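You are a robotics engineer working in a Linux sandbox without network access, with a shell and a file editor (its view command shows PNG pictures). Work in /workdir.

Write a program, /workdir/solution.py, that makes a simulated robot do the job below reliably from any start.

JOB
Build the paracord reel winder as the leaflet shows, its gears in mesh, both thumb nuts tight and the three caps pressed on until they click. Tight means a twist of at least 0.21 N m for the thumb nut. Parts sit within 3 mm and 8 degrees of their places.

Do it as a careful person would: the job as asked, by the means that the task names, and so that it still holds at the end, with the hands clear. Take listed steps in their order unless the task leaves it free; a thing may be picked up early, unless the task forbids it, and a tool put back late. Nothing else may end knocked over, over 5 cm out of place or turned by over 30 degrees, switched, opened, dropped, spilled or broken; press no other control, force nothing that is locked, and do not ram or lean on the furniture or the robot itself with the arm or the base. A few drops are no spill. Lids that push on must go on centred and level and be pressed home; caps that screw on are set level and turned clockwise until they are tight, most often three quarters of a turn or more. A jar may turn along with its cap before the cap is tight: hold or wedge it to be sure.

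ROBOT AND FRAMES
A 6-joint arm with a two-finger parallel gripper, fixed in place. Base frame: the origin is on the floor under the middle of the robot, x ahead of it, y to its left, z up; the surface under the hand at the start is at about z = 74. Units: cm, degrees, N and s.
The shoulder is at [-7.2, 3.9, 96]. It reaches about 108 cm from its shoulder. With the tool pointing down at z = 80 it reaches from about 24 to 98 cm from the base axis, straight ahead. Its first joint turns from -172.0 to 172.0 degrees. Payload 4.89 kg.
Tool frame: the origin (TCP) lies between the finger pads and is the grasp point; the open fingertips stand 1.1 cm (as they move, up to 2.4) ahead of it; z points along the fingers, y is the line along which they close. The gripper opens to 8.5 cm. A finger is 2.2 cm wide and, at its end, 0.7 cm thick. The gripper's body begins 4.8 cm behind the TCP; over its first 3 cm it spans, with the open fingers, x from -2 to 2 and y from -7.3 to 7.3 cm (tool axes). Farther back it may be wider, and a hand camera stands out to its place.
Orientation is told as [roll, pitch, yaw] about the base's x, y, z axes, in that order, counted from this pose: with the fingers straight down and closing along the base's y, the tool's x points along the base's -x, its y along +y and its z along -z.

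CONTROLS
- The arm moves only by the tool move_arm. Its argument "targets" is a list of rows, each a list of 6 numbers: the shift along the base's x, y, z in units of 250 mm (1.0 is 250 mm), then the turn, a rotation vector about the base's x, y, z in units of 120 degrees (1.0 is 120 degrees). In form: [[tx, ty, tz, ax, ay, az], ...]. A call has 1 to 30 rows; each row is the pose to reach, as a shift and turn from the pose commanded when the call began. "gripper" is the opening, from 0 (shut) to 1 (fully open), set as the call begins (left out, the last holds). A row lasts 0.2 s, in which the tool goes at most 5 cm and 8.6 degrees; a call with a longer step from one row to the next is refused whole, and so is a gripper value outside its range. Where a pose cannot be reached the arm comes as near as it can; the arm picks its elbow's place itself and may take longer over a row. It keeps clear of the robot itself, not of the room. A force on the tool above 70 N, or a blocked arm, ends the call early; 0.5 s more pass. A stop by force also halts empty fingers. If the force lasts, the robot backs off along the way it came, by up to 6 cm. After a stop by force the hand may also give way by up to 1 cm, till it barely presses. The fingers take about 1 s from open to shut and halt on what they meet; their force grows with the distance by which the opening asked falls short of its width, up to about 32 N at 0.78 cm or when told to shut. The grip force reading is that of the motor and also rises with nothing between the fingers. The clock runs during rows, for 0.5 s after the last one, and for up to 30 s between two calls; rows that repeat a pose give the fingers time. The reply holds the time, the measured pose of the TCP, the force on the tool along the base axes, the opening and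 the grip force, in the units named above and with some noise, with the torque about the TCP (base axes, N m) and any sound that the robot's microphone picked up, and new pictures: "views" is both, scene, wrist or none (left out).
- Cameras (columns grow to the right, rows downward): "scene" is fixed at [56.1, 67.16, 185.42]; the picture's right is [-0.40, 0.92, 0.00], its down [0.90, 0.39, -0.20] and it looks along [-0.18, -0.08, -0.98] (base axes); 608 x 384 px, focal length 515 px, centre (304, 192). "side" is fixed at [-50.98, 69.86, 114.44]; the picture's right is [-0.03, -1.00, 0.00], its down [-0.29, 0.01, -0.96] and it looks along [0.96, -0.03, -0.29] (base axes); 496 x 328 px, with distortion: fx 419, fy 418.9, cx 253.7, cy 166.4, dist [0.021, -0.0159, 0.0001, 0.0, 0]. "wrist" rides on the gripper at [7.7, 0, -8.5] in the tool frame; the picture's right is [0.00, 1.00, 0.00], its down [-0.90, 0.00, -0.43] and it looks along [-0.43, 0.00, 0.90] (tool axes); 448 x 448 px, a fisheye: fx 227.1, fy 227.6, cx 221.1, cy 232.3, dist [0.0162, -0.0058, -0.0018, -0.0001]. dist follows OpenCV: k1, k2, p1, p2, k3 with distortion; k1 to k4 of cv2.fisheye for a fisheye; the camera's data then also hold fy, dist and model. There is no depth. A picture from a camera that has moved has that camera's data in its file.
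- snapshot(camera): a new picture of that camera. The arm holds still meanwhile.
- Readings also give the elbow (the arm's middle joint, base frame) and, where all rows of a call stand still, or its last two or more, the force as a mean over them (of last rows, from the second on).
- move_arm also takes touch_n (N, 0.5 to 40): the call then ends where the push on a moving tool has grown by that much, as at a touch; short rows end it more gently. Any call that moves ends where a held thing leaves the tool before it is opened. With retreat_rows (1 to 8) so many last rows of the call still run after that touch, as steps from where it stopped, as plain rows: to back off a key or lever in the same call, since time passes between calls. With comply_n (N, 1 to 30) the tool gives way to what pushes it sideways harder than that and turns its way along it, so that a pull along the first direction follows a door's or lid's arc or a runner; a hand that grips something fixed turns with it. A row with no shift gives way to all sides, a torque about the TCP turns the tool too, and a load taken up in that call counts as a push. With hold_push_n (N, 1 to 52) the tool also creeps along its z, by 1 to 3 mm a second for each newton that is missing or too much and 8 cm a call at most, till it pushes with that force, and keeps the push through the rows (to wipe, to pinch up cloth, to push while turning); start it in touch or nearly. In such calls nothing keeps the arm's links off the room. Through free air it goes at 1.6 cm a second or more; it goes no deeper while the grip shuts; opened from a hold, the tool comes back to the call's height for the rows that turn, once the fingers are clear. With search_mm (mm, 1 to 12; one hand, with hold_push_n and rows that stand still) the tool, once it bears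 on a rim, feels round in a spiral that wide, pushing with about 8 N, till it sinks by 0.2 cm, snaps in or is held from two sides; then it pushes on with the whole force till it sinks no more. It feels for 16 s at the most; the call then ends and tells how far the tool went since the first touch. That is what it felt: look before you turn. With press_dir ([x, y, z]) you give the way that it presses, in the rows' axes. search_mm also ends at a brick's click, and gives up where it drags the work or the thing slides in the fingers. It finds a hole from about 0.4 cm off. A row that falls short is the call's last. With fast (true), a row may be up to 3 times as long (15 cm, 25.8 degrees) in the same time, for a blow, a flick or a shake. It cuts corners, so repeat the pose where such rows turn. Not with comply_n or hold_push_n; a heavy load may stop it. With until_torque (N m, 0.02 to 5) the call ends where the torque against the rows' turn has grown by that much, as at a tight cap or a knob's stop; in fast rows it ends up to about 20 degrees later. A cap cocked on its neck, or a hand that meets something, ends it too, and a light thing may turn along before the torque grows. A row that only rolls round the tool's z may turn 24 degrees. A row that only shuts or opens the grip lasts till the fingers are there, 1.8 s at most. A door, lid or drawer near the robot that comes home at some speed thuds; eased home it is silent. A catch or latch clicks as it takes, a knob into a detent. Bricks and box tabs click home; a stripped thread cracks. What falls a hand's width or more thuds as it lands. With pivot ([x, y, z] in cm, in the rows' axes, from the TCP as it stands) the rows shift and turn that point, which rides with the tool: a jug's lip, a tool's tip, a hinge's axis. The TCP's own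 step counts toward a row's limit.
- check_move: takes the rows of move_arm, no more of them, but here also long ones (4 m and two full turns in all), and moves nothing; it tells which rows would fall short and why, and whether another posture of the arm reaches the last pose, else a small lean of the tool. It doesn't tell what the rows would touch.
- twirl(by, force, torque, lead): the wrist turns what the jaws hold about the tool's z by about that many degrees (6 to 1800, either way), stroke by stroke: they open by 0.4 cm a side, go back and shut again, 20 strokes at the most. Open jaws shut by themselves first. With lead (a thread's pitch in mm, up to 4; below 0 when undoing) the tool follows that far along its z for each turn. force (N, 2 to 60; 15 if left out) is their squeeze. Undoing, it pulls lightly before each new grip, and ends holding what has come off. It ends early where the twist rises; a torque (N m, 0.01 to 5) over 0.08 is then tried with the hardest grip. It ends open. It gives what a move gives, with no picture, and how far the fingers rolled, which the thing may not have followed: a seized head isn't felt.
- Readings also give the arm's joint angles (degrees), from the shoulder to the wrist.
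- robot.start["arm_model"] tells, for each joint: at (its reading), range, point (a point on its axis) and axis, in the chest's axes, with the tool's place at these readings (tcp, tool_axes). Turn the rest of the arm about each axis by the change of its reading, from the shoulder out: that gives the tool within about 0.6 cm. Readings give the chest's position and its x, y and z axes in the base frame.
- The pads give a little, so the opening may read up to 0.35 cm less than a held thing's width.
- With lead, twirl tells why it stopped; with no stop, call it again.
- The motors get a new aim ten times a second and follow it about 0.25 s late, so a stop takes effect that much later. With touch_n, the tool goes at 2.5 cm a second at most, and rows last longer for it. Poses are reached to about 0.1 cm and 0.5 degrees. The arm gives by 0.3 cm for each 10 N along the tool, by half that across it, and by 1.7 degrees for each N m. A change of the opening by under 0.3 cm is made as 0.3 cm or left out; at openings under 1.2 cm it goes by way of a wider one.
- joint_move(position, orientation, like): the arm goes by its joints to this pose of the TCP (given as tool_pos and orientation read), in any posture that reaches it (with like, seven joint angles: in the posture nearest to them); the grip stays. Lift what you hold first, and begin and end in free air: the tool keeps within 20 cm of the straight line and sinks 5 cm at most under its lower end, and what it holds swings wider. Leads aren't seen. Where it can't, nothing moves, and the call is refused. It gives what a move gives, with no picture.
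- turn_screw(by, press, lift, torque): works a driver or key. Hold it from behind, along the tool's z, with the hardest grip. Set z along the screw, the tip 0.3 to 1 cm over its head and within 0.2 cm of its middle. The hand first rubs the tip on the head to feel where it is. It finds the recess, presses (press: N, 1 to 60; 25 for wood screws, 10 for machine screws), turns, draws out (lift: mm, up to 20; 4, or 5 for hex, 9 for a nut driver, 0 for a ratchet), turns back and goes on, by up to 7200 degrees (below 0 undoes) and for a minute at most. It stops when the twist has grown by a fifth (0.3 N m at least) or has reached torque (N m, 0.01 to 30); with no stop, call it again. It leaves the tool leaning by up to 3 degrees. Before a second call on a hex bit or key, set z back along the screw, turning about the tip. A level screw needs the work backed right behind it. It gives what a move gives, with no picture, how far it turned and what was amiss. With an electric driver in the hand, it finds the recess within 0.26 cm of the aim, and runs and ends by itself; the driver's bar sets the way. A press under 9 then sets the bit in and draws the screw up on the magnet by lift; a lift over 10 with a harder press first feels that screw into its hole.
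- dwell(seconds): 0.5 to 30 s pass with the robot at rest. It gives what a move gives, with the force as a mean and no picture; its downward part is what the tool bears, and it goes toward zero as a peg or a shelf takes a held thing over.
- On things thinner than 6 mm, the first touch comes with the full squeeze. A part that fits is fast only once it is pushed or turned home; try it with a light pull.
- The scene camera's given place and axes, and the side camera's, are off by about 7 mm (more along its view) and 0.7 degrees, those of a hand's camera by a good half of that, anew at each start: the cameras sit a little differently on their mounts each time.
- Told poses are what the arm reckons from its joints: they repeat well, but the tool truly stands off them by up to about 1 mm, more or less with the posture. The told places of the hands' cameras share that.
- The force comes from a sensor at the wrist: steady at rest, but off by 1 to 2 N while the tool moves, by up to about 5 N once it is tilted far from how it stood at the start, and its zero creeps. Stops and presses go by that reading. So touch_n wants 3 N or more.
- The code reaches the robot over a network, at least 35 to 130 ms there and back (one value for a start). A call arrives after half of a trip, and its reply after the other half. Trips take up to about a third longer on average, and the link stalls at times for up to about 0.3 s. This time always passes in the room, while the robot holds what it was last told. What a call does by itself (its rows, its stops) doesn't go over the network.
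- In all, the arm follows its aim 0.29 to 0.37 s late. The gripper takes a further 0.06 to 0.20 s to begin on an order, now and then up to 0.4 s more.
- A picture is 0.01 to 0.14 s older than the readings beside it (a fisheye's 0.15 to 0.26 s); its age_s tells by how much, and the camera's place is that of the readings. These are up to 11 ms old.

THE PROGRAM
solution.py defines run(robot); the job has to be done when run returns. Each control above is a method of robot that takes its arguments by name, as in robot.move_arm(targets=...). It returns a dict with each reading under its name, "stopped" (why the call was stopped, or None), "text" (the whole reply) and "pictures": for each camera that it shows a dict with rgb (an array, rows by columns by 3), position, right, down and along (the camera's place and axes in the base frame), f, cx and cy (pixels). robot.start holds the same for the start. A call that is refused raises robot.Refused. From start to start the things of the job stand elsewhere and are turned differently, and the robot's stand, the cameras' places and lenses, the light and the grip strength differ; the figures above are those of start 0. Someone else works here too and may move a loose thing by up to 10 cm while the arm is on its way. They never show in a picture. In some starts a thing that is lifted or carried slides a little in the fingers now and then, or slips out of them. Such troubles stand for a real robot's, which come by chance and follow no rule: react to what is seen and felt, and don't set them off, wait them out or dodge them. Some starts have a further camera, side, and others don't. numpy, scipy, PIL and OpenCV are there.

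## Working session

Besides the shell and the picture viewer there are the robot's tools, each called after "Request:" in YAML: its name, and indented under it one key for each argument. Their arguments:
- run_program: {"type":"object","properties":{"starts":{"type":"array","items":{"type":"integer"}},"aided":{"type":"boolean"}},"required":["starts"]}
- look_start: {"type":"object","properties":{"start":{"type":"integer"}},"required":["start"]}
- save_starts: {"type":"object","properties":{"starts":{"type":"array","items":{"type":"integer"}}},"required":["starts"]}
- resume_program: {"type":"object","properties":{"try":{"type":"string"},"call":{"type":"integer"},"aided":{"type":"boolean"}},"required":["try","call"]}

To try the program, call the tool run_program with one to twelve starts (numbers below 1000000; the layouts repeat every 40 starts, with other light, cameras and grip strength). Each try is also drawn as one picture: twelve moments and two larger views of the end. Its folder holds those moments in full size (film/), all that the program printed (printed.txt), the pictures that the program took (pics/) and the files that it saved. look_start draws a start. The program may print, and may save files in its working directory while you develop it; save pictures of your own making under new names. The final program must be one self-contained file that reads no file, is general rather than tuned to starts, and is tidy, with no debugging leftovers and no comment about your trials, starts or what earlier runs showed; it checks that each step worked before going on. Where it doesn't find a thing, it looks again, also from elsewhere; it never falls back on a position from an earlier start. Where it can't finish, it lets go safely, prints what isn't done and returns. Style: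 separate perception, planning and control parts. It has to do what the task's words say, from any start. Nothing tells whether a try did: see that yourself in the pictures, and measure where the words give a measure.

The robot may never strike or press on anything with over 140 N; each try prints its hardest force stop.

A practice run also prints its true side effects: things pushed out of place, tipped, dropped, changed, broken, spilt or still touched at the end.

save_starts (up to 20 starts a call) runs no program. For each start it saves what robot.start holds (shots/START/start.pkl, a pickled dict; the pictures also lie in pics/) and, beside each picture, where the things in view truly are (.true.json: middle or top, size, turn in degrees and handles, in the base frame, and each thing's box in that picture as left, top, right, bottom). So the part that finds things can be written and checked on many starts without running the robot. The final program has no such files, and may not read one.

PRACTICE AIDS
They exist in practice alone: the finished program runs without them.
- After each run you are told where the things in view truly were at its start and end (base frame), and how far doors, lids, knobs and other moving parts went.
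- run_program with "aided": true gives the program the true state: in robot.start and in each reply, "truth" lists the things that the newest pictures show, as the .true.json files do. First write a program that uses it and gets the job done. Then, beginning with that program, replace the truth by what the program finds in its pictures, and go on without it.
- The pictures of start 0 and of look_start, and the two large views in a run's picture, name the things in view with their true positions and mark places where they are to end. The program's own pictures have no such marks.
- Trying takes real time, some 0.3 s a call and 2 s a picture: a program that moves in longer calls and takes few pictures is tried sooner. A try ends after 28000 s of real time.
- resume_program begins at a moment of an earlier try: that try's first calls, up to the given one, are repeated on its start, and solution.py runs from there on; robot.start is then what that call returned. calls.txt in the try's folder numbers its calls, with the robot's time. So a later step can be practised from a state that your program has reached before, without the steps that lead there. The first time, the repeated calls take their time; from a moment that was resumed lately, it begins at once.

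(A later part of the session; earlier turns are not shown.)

View /workdir/tmp/v1.png

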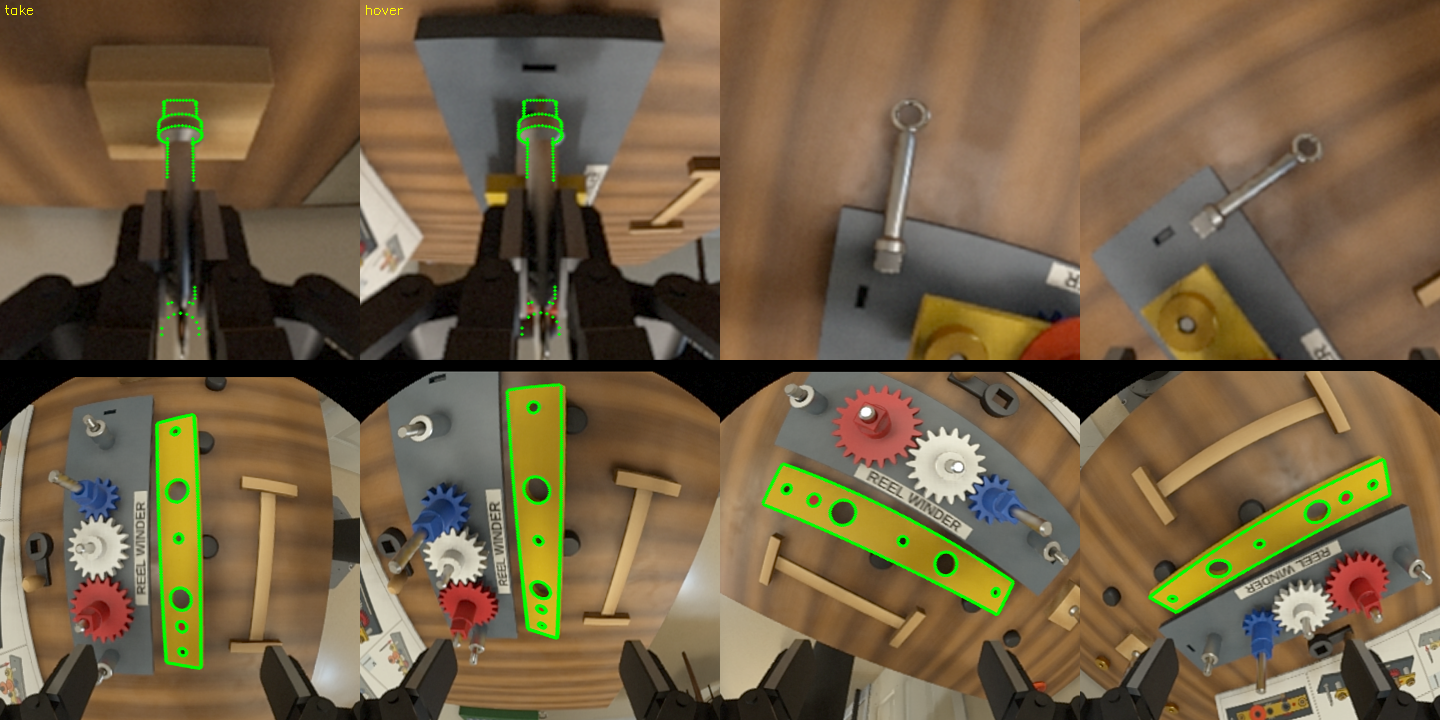

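```bash
cd /workdir
sed -n '/does not go into/,$p' runs/040_start129/log.txt | cut -c1-170 | head -24
```

```text
  ! lower the cord guide does not go into its place #494
   get_free  -> None t1181 #498 F-0.4 w1.95 S 
  ! search the arm was stopped: it fell short #500
   find_on_pin  -> (0.00,None)  
   find_fallen  -> (8.08,cord guide[71.3  47.71 74.9 ]/-128.0/t93)  
   find_fallen  -> (21.55,cord guide[66.41 41.08 74.9 ]/54.0/t93)  
   find_propped  -> (24.95,cord guide[66.96 41.74 74.39]/57.2/t76)  
   recognise  -> (24.95,cord guide[66.96 41.74 74.39]/57.2/t76) t1246 #520 F0.0 w8.50  (31s)
   find_fallen  -> (11.82,cord guide[68.28 42.49 76.25]/61.4/t93)  (22s)
   find_fallen  -> (19.26,cord guide[66.34 41.11 74.9 ]/53.4/t93)  
   find_propped  -> (22.16,cord guide[66.88 41.75 74.22]/56.5/t76)  
   recognise  -> (22.16,cord guide[66.88 41.75 74.22]/56.5/t76) t1298 #530 F0.0 w8.50  (41s)
   find_fallen  -> (9.61,cord guide[64.78 39.07 74.8 ]/142.8/t88)  (29s)
   find_fallen  -> (18.50,cord guide[66.33 40.93 74.8 ]/142.1/t88)  
   find_propped  -> (20.28,cord guide[67.08 41.81 74.2 ]/143.1/t69)  
   recognise  -> (20.28,cord guide[67.08 41.81 74.2 ]/143.1/t69) t1362 #541 F0.0 w8.50  (54s)
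   find_fallen  -> (15.40,cord guide[52.32 50.86 76.  ]/-132.9/t88)  (128s)
   find_fallen  -> (9.45,cord guide[50.4  51.52 76.1 ]/138.6/t93)  
   find_propped  -> (13.34,cord guide[50.71 51.31 76.45]/138.3/t90)  
   recognise  -> (13.34,cord guide[50.71 51.31 76.45]/138.3/t90) t1461 #566 F0.0 w8.50  (154s)
   find_fallen  -> (11.92,cord guide[43.11 58.76 76.1 ]/-41.2/t93)  (167s)
   find_fallen  -> (14.31,cord guide[43.96 57.89 76.1 ]/-42.0/t93)  
   find_propped  -> (12.35,cord guide[44.11 57.32 77.79]/-41.1/t92)  
   recognise  -> (14.31,cord guide[43.96 57.89 76.1 ]/-42.0/t93) t1514 #575 F0.0 w8.50  (196s)
```

```bash
cd /workdir && wc -l src/*.py && cat build.sh
```

```text
    17 src/00_head.py
    86 src/10_geometry.py
    54 src/15_gripper.py
   300 src/20_camera.py
   229 src/25_kit.py
   144 src/30_site.py
   411 src/35_parts.py
   189 src/50_planning.py
   310 src/55_grasps.py
   145 src/60_control.py
   369 src/65_handling.py
   151 src/70_job.py
  2405 total
#!/bin/bash
# build.sh [extra files]: concatenates the sources (and a dev file) into solution.py
cd /workdir; python3 - "$@" <<'PY'
import sys,glob
fs=sorted(glob.glob('src/*.py'))+sys.argv[1:]
open('solution.py','w').write('\n\n\n'.join(open(f).read().strip('\n') for f in fs)+'\n')
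PY
python3 -c "import ast;ast.parse(open('/workdir/solution.py').read())"
```

```bash
cd /workdir && cat src/00_head.py src/10_geometry.py src/15_gripper.py src/20_camera.py
```

```text
"""Builds the paracord reel winder as its leaflet shows.

Perception finds the table, the leaflet, the base and the loose parts by fitting their edges and
colours to the pictures.  Planning picks grasps and paths that the arm reaches without touching
anything.  Control moves the arm and feels each part home.  The job ties them together.
"""

import contextlib
import copy
import functools
import itertools
import math
from dataclasses import dataclass

import cv2
import numpy as np
from scipy.spatial.transform import Rotation
# ----------------------------------------------------------------------------------------------
# Geometry helpers.  Lengths are in cm, angles in degrees, poses are 4x4 matrices.
# ----------------------------------------------------------------------------------------------

UP = np.array([0.0, 0.0, 1.0])
TOOL_DOWN = np.diag([-1.0, 1.0, -1.0])


def rotation(vector):
    return Rotation.from_rotvec(vector, degrees=True).as_matrix()


def rotation_vector(matrix):
    return Rotation.from_matrix(matrix).as_rotvec(degrees=True)


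def pose(position=(0, 0, 0), axes=None):
    result = np.eye(4)
    result[:3, 3] = position
    if axes is not None:
        result[:3, :3] = axes
    return result


def upright(x, y, z, yaw=0.0):
    return pose((x, y, z), rotation((0, 0, yaw)))


def tool_axes(yaw, lean=0.0):
    """Fingers down, pointing `lean` degrees towards the heading `yaw`; the camera is behind."""
    return rotation((0, 0, yaw)) @ rotation((0, -lean, 0)) @ TOOL_DOWN


def inverse(frame):
    return pose(-frame[:3, 3] @ frame[:3, :3], frame[:3, :3].T)


def carry(frame, points):
    return np.asarray(points, float) @ frame[:3, :3].T + frame[:3, 3]


def shifted(frame, shift):
    return pose(frame[:3, 3] + shift, frame[:3, :3])


def turned(frame, vector, about=None):
    about = frame[:3, 3] if about is None else np.asarray(about, float)
    turn = rotation(vector)
    return pose(about + turn @ (frame[:3, 3] - about), turn @ frame[:3, :3])


def slide(frame, values, about=None):
    """The frame moved over the table by (x, y, yaw)."""
    return shifted(turned(frame, (0.0, 0.0, values[2]), about), (values[0], values[1], 0.0))


def yaw_of(frame):
    """Heading of a frame, read from its y axis (which a lean of the tool leaves level)."""
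    return math.degrees(math.atan2(-frame[0, 1], frame[1, 1]))


def lean_of(tool):
    """The lean of a tool pose, as tool_axes counts it."""
    return math.degrees(math.atan2(tool[:3, 2] @ heading(yaw_of(tool)), -tool[2, 2]))


def tilt_of(frame):
    """How far a frame's z axis is from pointing up."""
    return math.degrees(math.acos(np.clip(frame[2, 2], -1.0, 1.0)))


def heading(yaw):
    return np.array([math.cos(math.radians(yaw)), math.sin(math.radians(yaw)), 0.0])


def bearing(vector):
    return math.degrees(math.atan2(vector[1], vector[0]))


def wrap(angle, period=360.0):
    return (angle + period / 2) % period - period / 2


def gap(a, b):
    """Distance between two points, seen from above."""
    return math.hypot(a[0] - b[0], a[1] - b[1])
# ----------------------------------------------------------------------------------------------
# The robot
# ----------------------------------------------------------------------------------------------

FULL_OPENING = 8.5
FINGER_HALF_WIDTH = 1.1
FISHEYE_RADIUS = 236
CAMERA_IN_TOOL = np.array([7.7, 0.0, -8.5])
SHOULDER = np.array([6.0, 0.0, 96.0])
MAST, MAST_RADIUS = np.array([-8.0, -16.6]), 4.7     # the post on the robot's stand
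UPPER_ARM, FOREARM, WRIST_ASIDE, WRIST_LINK, TOOL_LENGTH = 42.5, 39.2, 13.4, 10.0, 24.2


def finger_reach(opening):
    """How far the fingertips stand ahead of the TCP at this opening."""
    return -3.3 + math.sqrt(5.715 ** 2 - (opening / 2 - 0.6) ** 2)


def gripper_blocks(opening):
    """What the gripper hides from its camera, as blocks (low corner, high corner) in the tool frame."""
    tip, half = finger_reach(opening), opening / 2
    blocks = [((-2.0, -4.5, -7.8), (2.0, 4.5, -4.8)), ((-3.8, -4.5, -14.0), (3.8, 4.5, -7.8))]
    for inner, outer, width, back, front in ((half, half + 0.8, FINGER_HALF_WIDTH, tip - 3.8, tip),
                                             (half + 0.7, half + 1.5, 0.8, tip - 3.8, tip - 1.0),
                                             (half / 2 + 0.45, half / 2 + 5.1, 1.9, -9.0, tip - 3.9)):
        blocks.append(((-width, inner, back), (width, outer, front)))
        blocks.append(((-width, -outer, back), (width, -inner, front)))
    return [(np.array(low), np.array(high)) for low, high in blocks]


def box_skin(low, high, spacing):
    """Points all over the surface of a box."""
    ticks = [np.linspace(a, b, 2 + int((b - a) / spacing)) for a, b in zip(low, high)]
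    block = np.stack(np.meshgrid(*ticks), -1).reshape(-1, 3)
    return block[np.any((block == low) | (block == high), 1)]


@functools.cache
def gripper_points(opening):
    """Points all over the hand, with its camera and connector, in the tool frame."""
    tip, half = finger_reach(opening), opening / 2
    swing = 0.58 - math.asin((half - 0.6) / 5.715)
    knuckle, heel = (3.06 + 3.17 * math.cos(swing), -8.35 + 3.17 * math.sin(swing)), (half + 2.55, tip - 5.1)
    finger = [box_skin((-FINGER_HALF_WIDTH, half, tip - 3.8), (FINGER_HALF_WIDTH, half + 0.75, tip), 0.4),
              box_skin((-0.8, half + 0.75, tip - 4.0), (0.8, half + 1.45, tip - 1.1), 0.5)]
    for start, end, width in (((half + 1.0, tip - 4.2), heel, 1.1), (heel, knuckle, 1.4), (knuckle, (3.06, -8.35), 1.0),
                              ((half + 0.75, tip - 4.45), (1.32, -7.75), 1.95)):
        way = np.subtract(end, start)
        bar = box_skin((-width, -0.55, -0.55), (width, np.linalg.norm(way) + 0.55, 0.55), 0.7)
        finger.append(carry(pose((0, *start), rotation((bearing(way), 0, 0))), bar))
    finger = np.vstack(finger)
    boxes = (((-2.0, -4.0, -7.8), (2.0, 4.0, -4.8)), ((-3.8, -4.2, -14.0), (3.8, 4.2, -7.8)),
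             ((3.5, -2.2, -13.0), (10.5, 2.2, -7.2)), ((-6.3, -3.0, -13.0), (-3.5, 3.0, -7.7)))
    return np.vstack([finger, finger * (1, -1, 1)] + [box_skin(low, high, 0.85) for low, high in boxes])
# ----------------------------------------------------------------------------------------------
# Perception: cameras and the fitting of edge models to pictures
# ----------------------------------------------------------------------------------------------


def sample(image, pixels):
    """Bilinear look-up of an image at an array of (column, row) places."""
    flat = np.asarray(pixels, np.float32).reshape(-1, 2)
    padded = np.zeros((-(-len(flat) // 1024) * 1024, 2), np.float32)
    padded[:len(flat)] = flat
    values = cv2.remap(image, padded.reshape(-1, 1024, 2), None, cv2.INTER_LINEAR,
                       borderMode=cv2.BORDER_REPLICATE)
    return values.reshape(len(padded), -1)[:len(flat)].reshape(pixels.shape[:-1] + image.shape[2:])


class View:
    """One picture with its camera; for the hand camera also the tool's pose and opening.

    Colours are kept as log(red / green), log(green / blue) and log(brightness).
    """

    def __init__(self, picture, tool=None, opening=0.0, mount=np.zeros(6)):
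        self.rgb = np.ascontiguousarray(picture["rgb"])
        self.tone = 100.0 * (self.rgb.astype(np.float32) / 255.0 + 0.02) ** 0.7
        red, green, blue = cv2.split(cv2.GaussianBlur(self.rgb.astype(np.float32), (0, 0), 0.8) + 4.0)
        self.colour = np.log(cv2.merge([red / green, green / blue, (red + green + blue) / 3]))
        left, _, right = np.linalg.svd([picture["right"], picture["down"], picture["along"]])
        self.told = pose(picture["position"], (left @ right).T)
        self.focal = np.array([picture["f"], picture.get("fy", picture["f"])])
        self.centre = np.array([picture["cx"], picture["cy"]])
        self.fisheye = picture.get("model") == "fisheye"
        self.dist = np.array(picture.get("dist", np.zeros(5)), float)
        self.tool, self.opening = tool, opening
        self.slopes, self.wood = {}, None
        self.heed = np.ones(self.rgb.shape[:2], np.float32)
        self.remount(mount)

    def remount(self, mount):
        """Corrects the told place by a shift and a turn in the camera's own axes."""
        self.frame = self.told @ pose(mount[:3], rotation(mount[3:]))

    @property
    def eye(self):
        return self.frame[:3, 3]

    def _stretch(self, square):
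        """The lens' radial scale at this squared angle (fisheye) or squared radius."""
        k = self.dist if self.fisheye else (*self.dist[:2], self.dist[4], 0.0)
        return 1 + square * (k[0] + square * (k[1] + square * (k[2] + square * k[3])))

    def project(self, points):
        local = (points - self.eye) @ self.frame[:3, :3]
        radius = np.maximum(np.hypot(local[..., 0], local[..., 1]), 1e-9)
        if self.fisheye:
            off_axis = np.arctan2(radius, local[..., 2])
            stretch = self._stretch(np.minimum(off_axis, 1.3) ** 2)
        else:
            off_axis = radius / np.maximum(local[..., 2], 1e-3)
            stretch = self._stretch(np.minimum(off_axis, 1.0) ** 2)
        return local[..., :2] * (off_axis * stretch / radius)[..., None] * self.focal + self.centre

    def rays(self, pixels):
        flat = (np.asarray(pixels, float) - self.centre) / self.focal
        seen = np.maximum(np.hypot(flat[..., 0], flat[..., 1]), 1e-9)
        off_axis = seen
        for _ in range(5):
            off_axis = seen / self._stretch(off_axis ** 2)
        angle = off_axis if self.fisheye else np.arctan(off_axis)
        local = np.concatenate([flat * (np.sin(angle) / seen)[..., None], np.cos(angle)[..., None]], -1)
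        return local @ self.frame[:3, :3].T

    def on_level(self, pixels, z):
        rays = self.rays(pixels)
        return self.eye + rays * ((z - self.eye[2]) / np.minimum(rays[..., 2], -1e-3))[..., None]

    def shows(self, points, screens=()):
        """Which points lie in the picture, neither behind the gripper nor behind a (shape, pose)."""
        pixels = self.project(points)
        inside = np.all((pixels > 4) & (pixels < np.array(self.rgb.shape[1::-1]) - 5), -1)
        if self.tool is not None:
            inside &= np.linalg.norm(pixels - self.centre, axis=-1) < FISHEYE_RADIUS - 4
            gripper = Shape()
            gripper.blocks = gripper_blocks(self.opening)
            screens = [(gripper, self.tool), *screens]
        for screen, place in screens:
            back = inverse(place)
            inside[inside] = ~screen.hides(carry(back, self.eye), carry(back, points[inside]), 0.1)
        return inside

    def ignoring(self, points):
        """A copy of this view in which the edges at these points count for nothing."""
        view = copy.copy(self)
        view.slopes, view.heed = {}, self.heed.copy()
        for pixel in np.round(self.project(points)).astype(int).tolist():
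            cv2.circle(view.heed, pixel, 3, 0, -1)
        return view

    def edge_strength(self, pixels, normals, blur=0.7):
        """How sharply the colour changes across the given normals, from 0 to 1."""
        if blur not in self.slopes:
            smooth = cv2.GaussianBlur(self.tone, (0, 0), blur)
            self.slopes[blur] = [self.heed[..., None] * cv2.Sobel(smooth, cv2.CV_32F, *order, scale=1 / 8)
                                 for order in ((1, 0), (0, 1))]
        by_column, by_row = (sample(slope, pixels) for slope in self.slopes[blur])
        nx, ny = normals[..., :1].astype(np.float32), normals[..., 1:].astype(np.float32)
        across = np.linalg.norm(by_column * nx + by_row * ny, axis=-1)
        along = np.linalg.norm(by_row * nx - by_column * ny, axis=-1)
        strength = np.maximum(across - along, 0.0)
        return strength / (strength + 2.5)

    def nearest_edges(self, pixels, normals, reach):
        """Offset (px) along each normal to the best edge within reach, and how clear that edge is, from 0 to 1."""
        steps = np.arange(-reach - 1.0, reach + 1.01, 0.5)
        tangents = normals[:, ::-1] * (1, -1)
        line = pixels[:, None] + steps[:, None] * normals[:, None]
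        profile = sum(sample(self.tone, line + side * tangents[:, None]) for side in (-0.7, 0, 0.7)) / 3
        slope = np.linalg.norm(profile[:, 3:] - profile[:, :-3], axis=-1) / 1.5
        places = (steps[3:] + steps[:-3]) / 2
        before, here, after = slope[:, :-2], slope[:, 1:-1], slope[:, 2:]
        peaks = (here >= before) & (here > after)
        merit = peaks * np.sqrt(here) * np.exp(-(places[1:-1] / reach) ** 2)
        pick = np.arange(len(pixels)), merit.argmax(1)
        bend = np.minimum(before[pick] - 2 * here[pick] + after[pick], -1e-6)
        offset = places[1:-1][pick[1]] + np.clip(0.25 * (before[pick] - after[pick]) / bend, -0.25, 0.25)
        return offset, np.clip((here[pick] - 0.8) / 3.0, 0.0, 1.0) * peaks[pick] * sample(self.heed, pixels)


def behind_block(eye, points, low, high):
    """Which points are hidden from the eye by an axis-parallel block."""
    enter, leave = 0.0, 1.0
    for axis in range(3):
        way = points[..., axis] - eye[axis] + 1e-9
        first, second = (low[axis] - eye[axis]) / way, (high[axis] - eye[axis]) / way
        enter, leave = np.maximum(enter, np.minimum(first, second)), np.minimum(leave, np.maximum(first, second))
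    return enter < leave


def behind_drum(eye, points, x, y, radius, bottom, top):
    """Which points are hidden from the eye by an upright cylinder."""
    way, start = points - eye, eye[:2] - (x, y)
    a = np.maximum(way[..., 0] ** 2 + way[..., 1] ** 2, 1e-12)
    b = way[..., :2] @ start
    root = b * b - a * (start @ start - radius ** 2)
    half = np.sqrt(np.maximum(root, 0.0))
    rise = np.where(np.abs(way[..., 2]) < 1e-9, 1e-9, way[..., 2])
    first, second = (bottom - eye[2]) / rise, (top - eye[2]) / rise
    enter = np.maximum(np.maximum((-b - half) / a, np.minimum(first, second)), 0.0)
    leave = np.minimum(np.minimum((-b + half) / a, np.maximum(first, second)), 1.0)
    return (root > 0) & (enter < leave)


class Shape:
    """The edges of a thing and the solids that hide them, with z = 0 at its foot."""

    def __init__(self, spacing=0.12):
        self.spacing = spacing
        self.edges = np.zeros((0, 7))    # point, tangent, weight
        self.drums, self.blocks = [], []
        self.clear = []                  # blocks that take up room but hide nothing

    def __add__(self, other):
        both = Shape(self.spacing)
        both.edges = np.vstack([self.edges, other.edges])
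        both.drums, both.blocks, both.clear = self.drums + other.drums, self.blocks + other.blocks, self.clear + other.clear
        return both

    def add(self, points, tangents, weight):
        self.edges = np.vstack([self.edges, np.column_stack([points, tangents, np.full(len(points), weight)])])
        return self

    def ring(self, radius, z, x=0.0, y=0.0, weight=1.0):
        count = max(12, int(2 * math.pi * radius / self.spacing))
        angle = np.arange(count) * 2 * math.pi / count
        cos, sin, zero = np.cos(angle), np.sin(angle), np.zeros(count)
        return self.add(np.c_[x + radius * cos, y + radius * sin, zero + z], np.c_[-sin, cos, zero], weight)

    def line(self, start, end, weight=1.0):
        way = np.subtract(end, start)
        length = np.linalg.norm(way)
        count = max(1, int(length / self.spacing))
        points = start + (np.arange(count)[:, None] + 1) / (count + 1) * way
        return self.add(points, np.tile(way / length, (count, 1)), weight)

    def frame(self, x0, x1, y0, y1, z, weight=1.0):
        corners = [(x0, y0, z), (x1, y0, z), (x1, y1, z), (x0, y1, z)]
        for index in range(4):
            self.line(corners[index - 1], corners[index], weight)
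        return self

    def drum(self, radius, bottom, top, x=0.0, y=0.0, weight=1.0):
        """A solid upright cylinder; its two sides count as edges with this weight."""
        self.drums.append((x, y, radius, bottom, top, weight))
        return self

    def block(self, x0, x1, y0, y1, bottom, top):
        self.blocks.append((np.array([x0, y0, bottom]), np.array([x1, y1, top])))
        return self

    def posts(self, x, y, bottom, top, weight=1.0):
        """The four upright edges of a block round the z axis."""
        for corner in itertools.product((-x, x), (-y, y)):
            self.line((*corner, bottom), (*corner, top), weight)
        return self

    def solids(self):
        """The corners of each solid."""
        circle = np.array([heading(angle) for angle in range(0, 360, 20)])
        drums = [np.vstack([circle * radius + (x, y, z) for z in (bottom, top)])
                 for x, y, radius, bottom, top, _ in self.drums]
        return drums + [np.array(list(itertools.product(*zip(low, high)))) for low, high in self.blocks + self.clear]

    def skin(self):
        """Points all over the sides of the solids."""
        rings = [radius * heading(angle) + (x, y, z) for x, y, radius, bottom, top, _ in self.drums
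                 for z in np.linspace(bottom, top, 2 + int((top - bottom) / 0.7)) for angle in range(0, 360, 20)]
        return np.vstack(rings + [box_skin(low, high, 0.7) for low, high in self.blocks + self.clear])

    def hides(self, eye, points, grow):
        hidden = np.zeros(points.shape[:-1], bool)
        for x, y, radius, bottom, top, _ in self.drums:
            hidden |= behind_drum(eye, points, x, y, radius + grow, bottom - grow, top + grow)
        for low, high in self.blocks:
            hidden |= behind_block(eye, points, low - grow, high + grow)
        return hidden

    def contains(self, points, grow):
        inside = [(np.hypot(*(points[:, :2] - (x, y)).T) < radius + grow) & (points[:, 2] > bottom - grow) & (points[:, 2] < top + grow)
                  for x, y, radius, bottom, top, _ in self.drums]
        inside += [np.all((points > low - grow) & (points < high + grow), 1) for low, high in self.blocks + self.clear]
        return np.any(inside, 0)

    def lies_over(self, frame, points, grow):
        """Which points lie in or under the thing in this pose."""
        back = inverse(frame)
        sky, points = 1e5 * back[:3, 2], carry(back, points)
        under = [behind_block(sky, points, low - grow, high + grow) for low, high in self.clear]
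        return np.any([self.hides(sky, points, grow), *under], 0)

    def visible(self, eye):
        """The edges seen from this point of the thing's own frame."""
        sides = Shape(self.spacing)
        for x, y, radius, bottom, top, weight in self.drums:
            distance = gap(eye, (x, y))
            if weight and distance > radius + 0.25 * max(eye[2] - top, bottom - eye[2], 0.0):
                for sign in (-1, 1):
                    angle = bearing(eye[:2] - (x, y)) + sign * math.degrees(math.acos(radius / distance))
                    foot = np.array([x, y, bottom]) + radius * heading(angle)
                    sides.line(foot, foot + (top - bottom) * UP, weight)
        edges = np.vstack([self.edges, sides.edges])
        return edges[~self.hides(eye, edges[:, :3], -0.02)]


def edges_in_view(shape, frame, view, screens=()):
    """The shape's edges that this view shows; screens are (shape, pose) pairs that may hide them."""
    edges = shape.visible(carry(inverse(frame), view.eye))
    return edges[view.shows(carry(frame, edges[:, :3]), screens)]


def outline(edges, frame, view):
    """Pixels and unit normals of these edges in the view."""
    pixels = view.project(carry(frame, edges[:, :3]))
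    along = view.project(carry(frame, edges[:, :3] + 0.01 * edges[:, 3:6])) - pixels
    along /= np.maximum(np.linalg.norm(along, axis=1, keepdims=True), 1e-9)
    return pixels, along[:, ::-1] * (1, -1)


def align(shape, views, place, spread, reaches=(3, 2, 1.5, 1.5), screens=()):
    """Draws a shape onto the edges in the views.

    place(values, view) gives the shape's pose (and may move the view's camera); the values start
    at zero and are expected within `spread`.  Returns them with the share of edges that were found.
    """
    spread = np.asarray(spread, float)
    values, support = np.zeros(len(spread)), 0.0
    for reach in reaches:
        rows, misses, weights, total = [], [], [], 0.0
        for view in views:
            frame = place(values, view)
            edges = edges_in_view(shape, frame, view, screens)
            if len(edges) < 6:
                continue
            pixels, normals = outline(edges, frame, view)
            offset, clearness = view.nearest_edges(pixels, normals, reach)
            moved = [view.project(carry(place(values + step, view), edges[:, :3]))
                     for step in 1e-3 * np.eye(len(values))]
            rows.append(np.einsum("kij,ij->ik", np.array(moved) - pixels, normals) * 1e3)
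            misses.append(offset)
            weights.append(edges[:, 6] * clearness)
            total += edges[:, 6].sum()
        if not rows:
            return values, 0.0
        rows, misses, weights = np.vstack(rows), np.concatenate(misses), np.concatenate(weights)
        step = np.zeros(len(values))
        for scale in (1.0, 0.6, 0.35, 0.3):
            trust = weights / (1 + ((misses - rows @ step) / (scale * reach)) ** 2)
            step = np.linalg.solve(rows.T @ (rows * trust[:, None]) + np.diag(1 / spread ** 2),
                                   rows.T @ (misses * trust) - values / spread ** 2)
        values = values + step
        support = float(weights[np.abs(misses - rows @ step) < 0.8].sum() / total)
    return values, support
```

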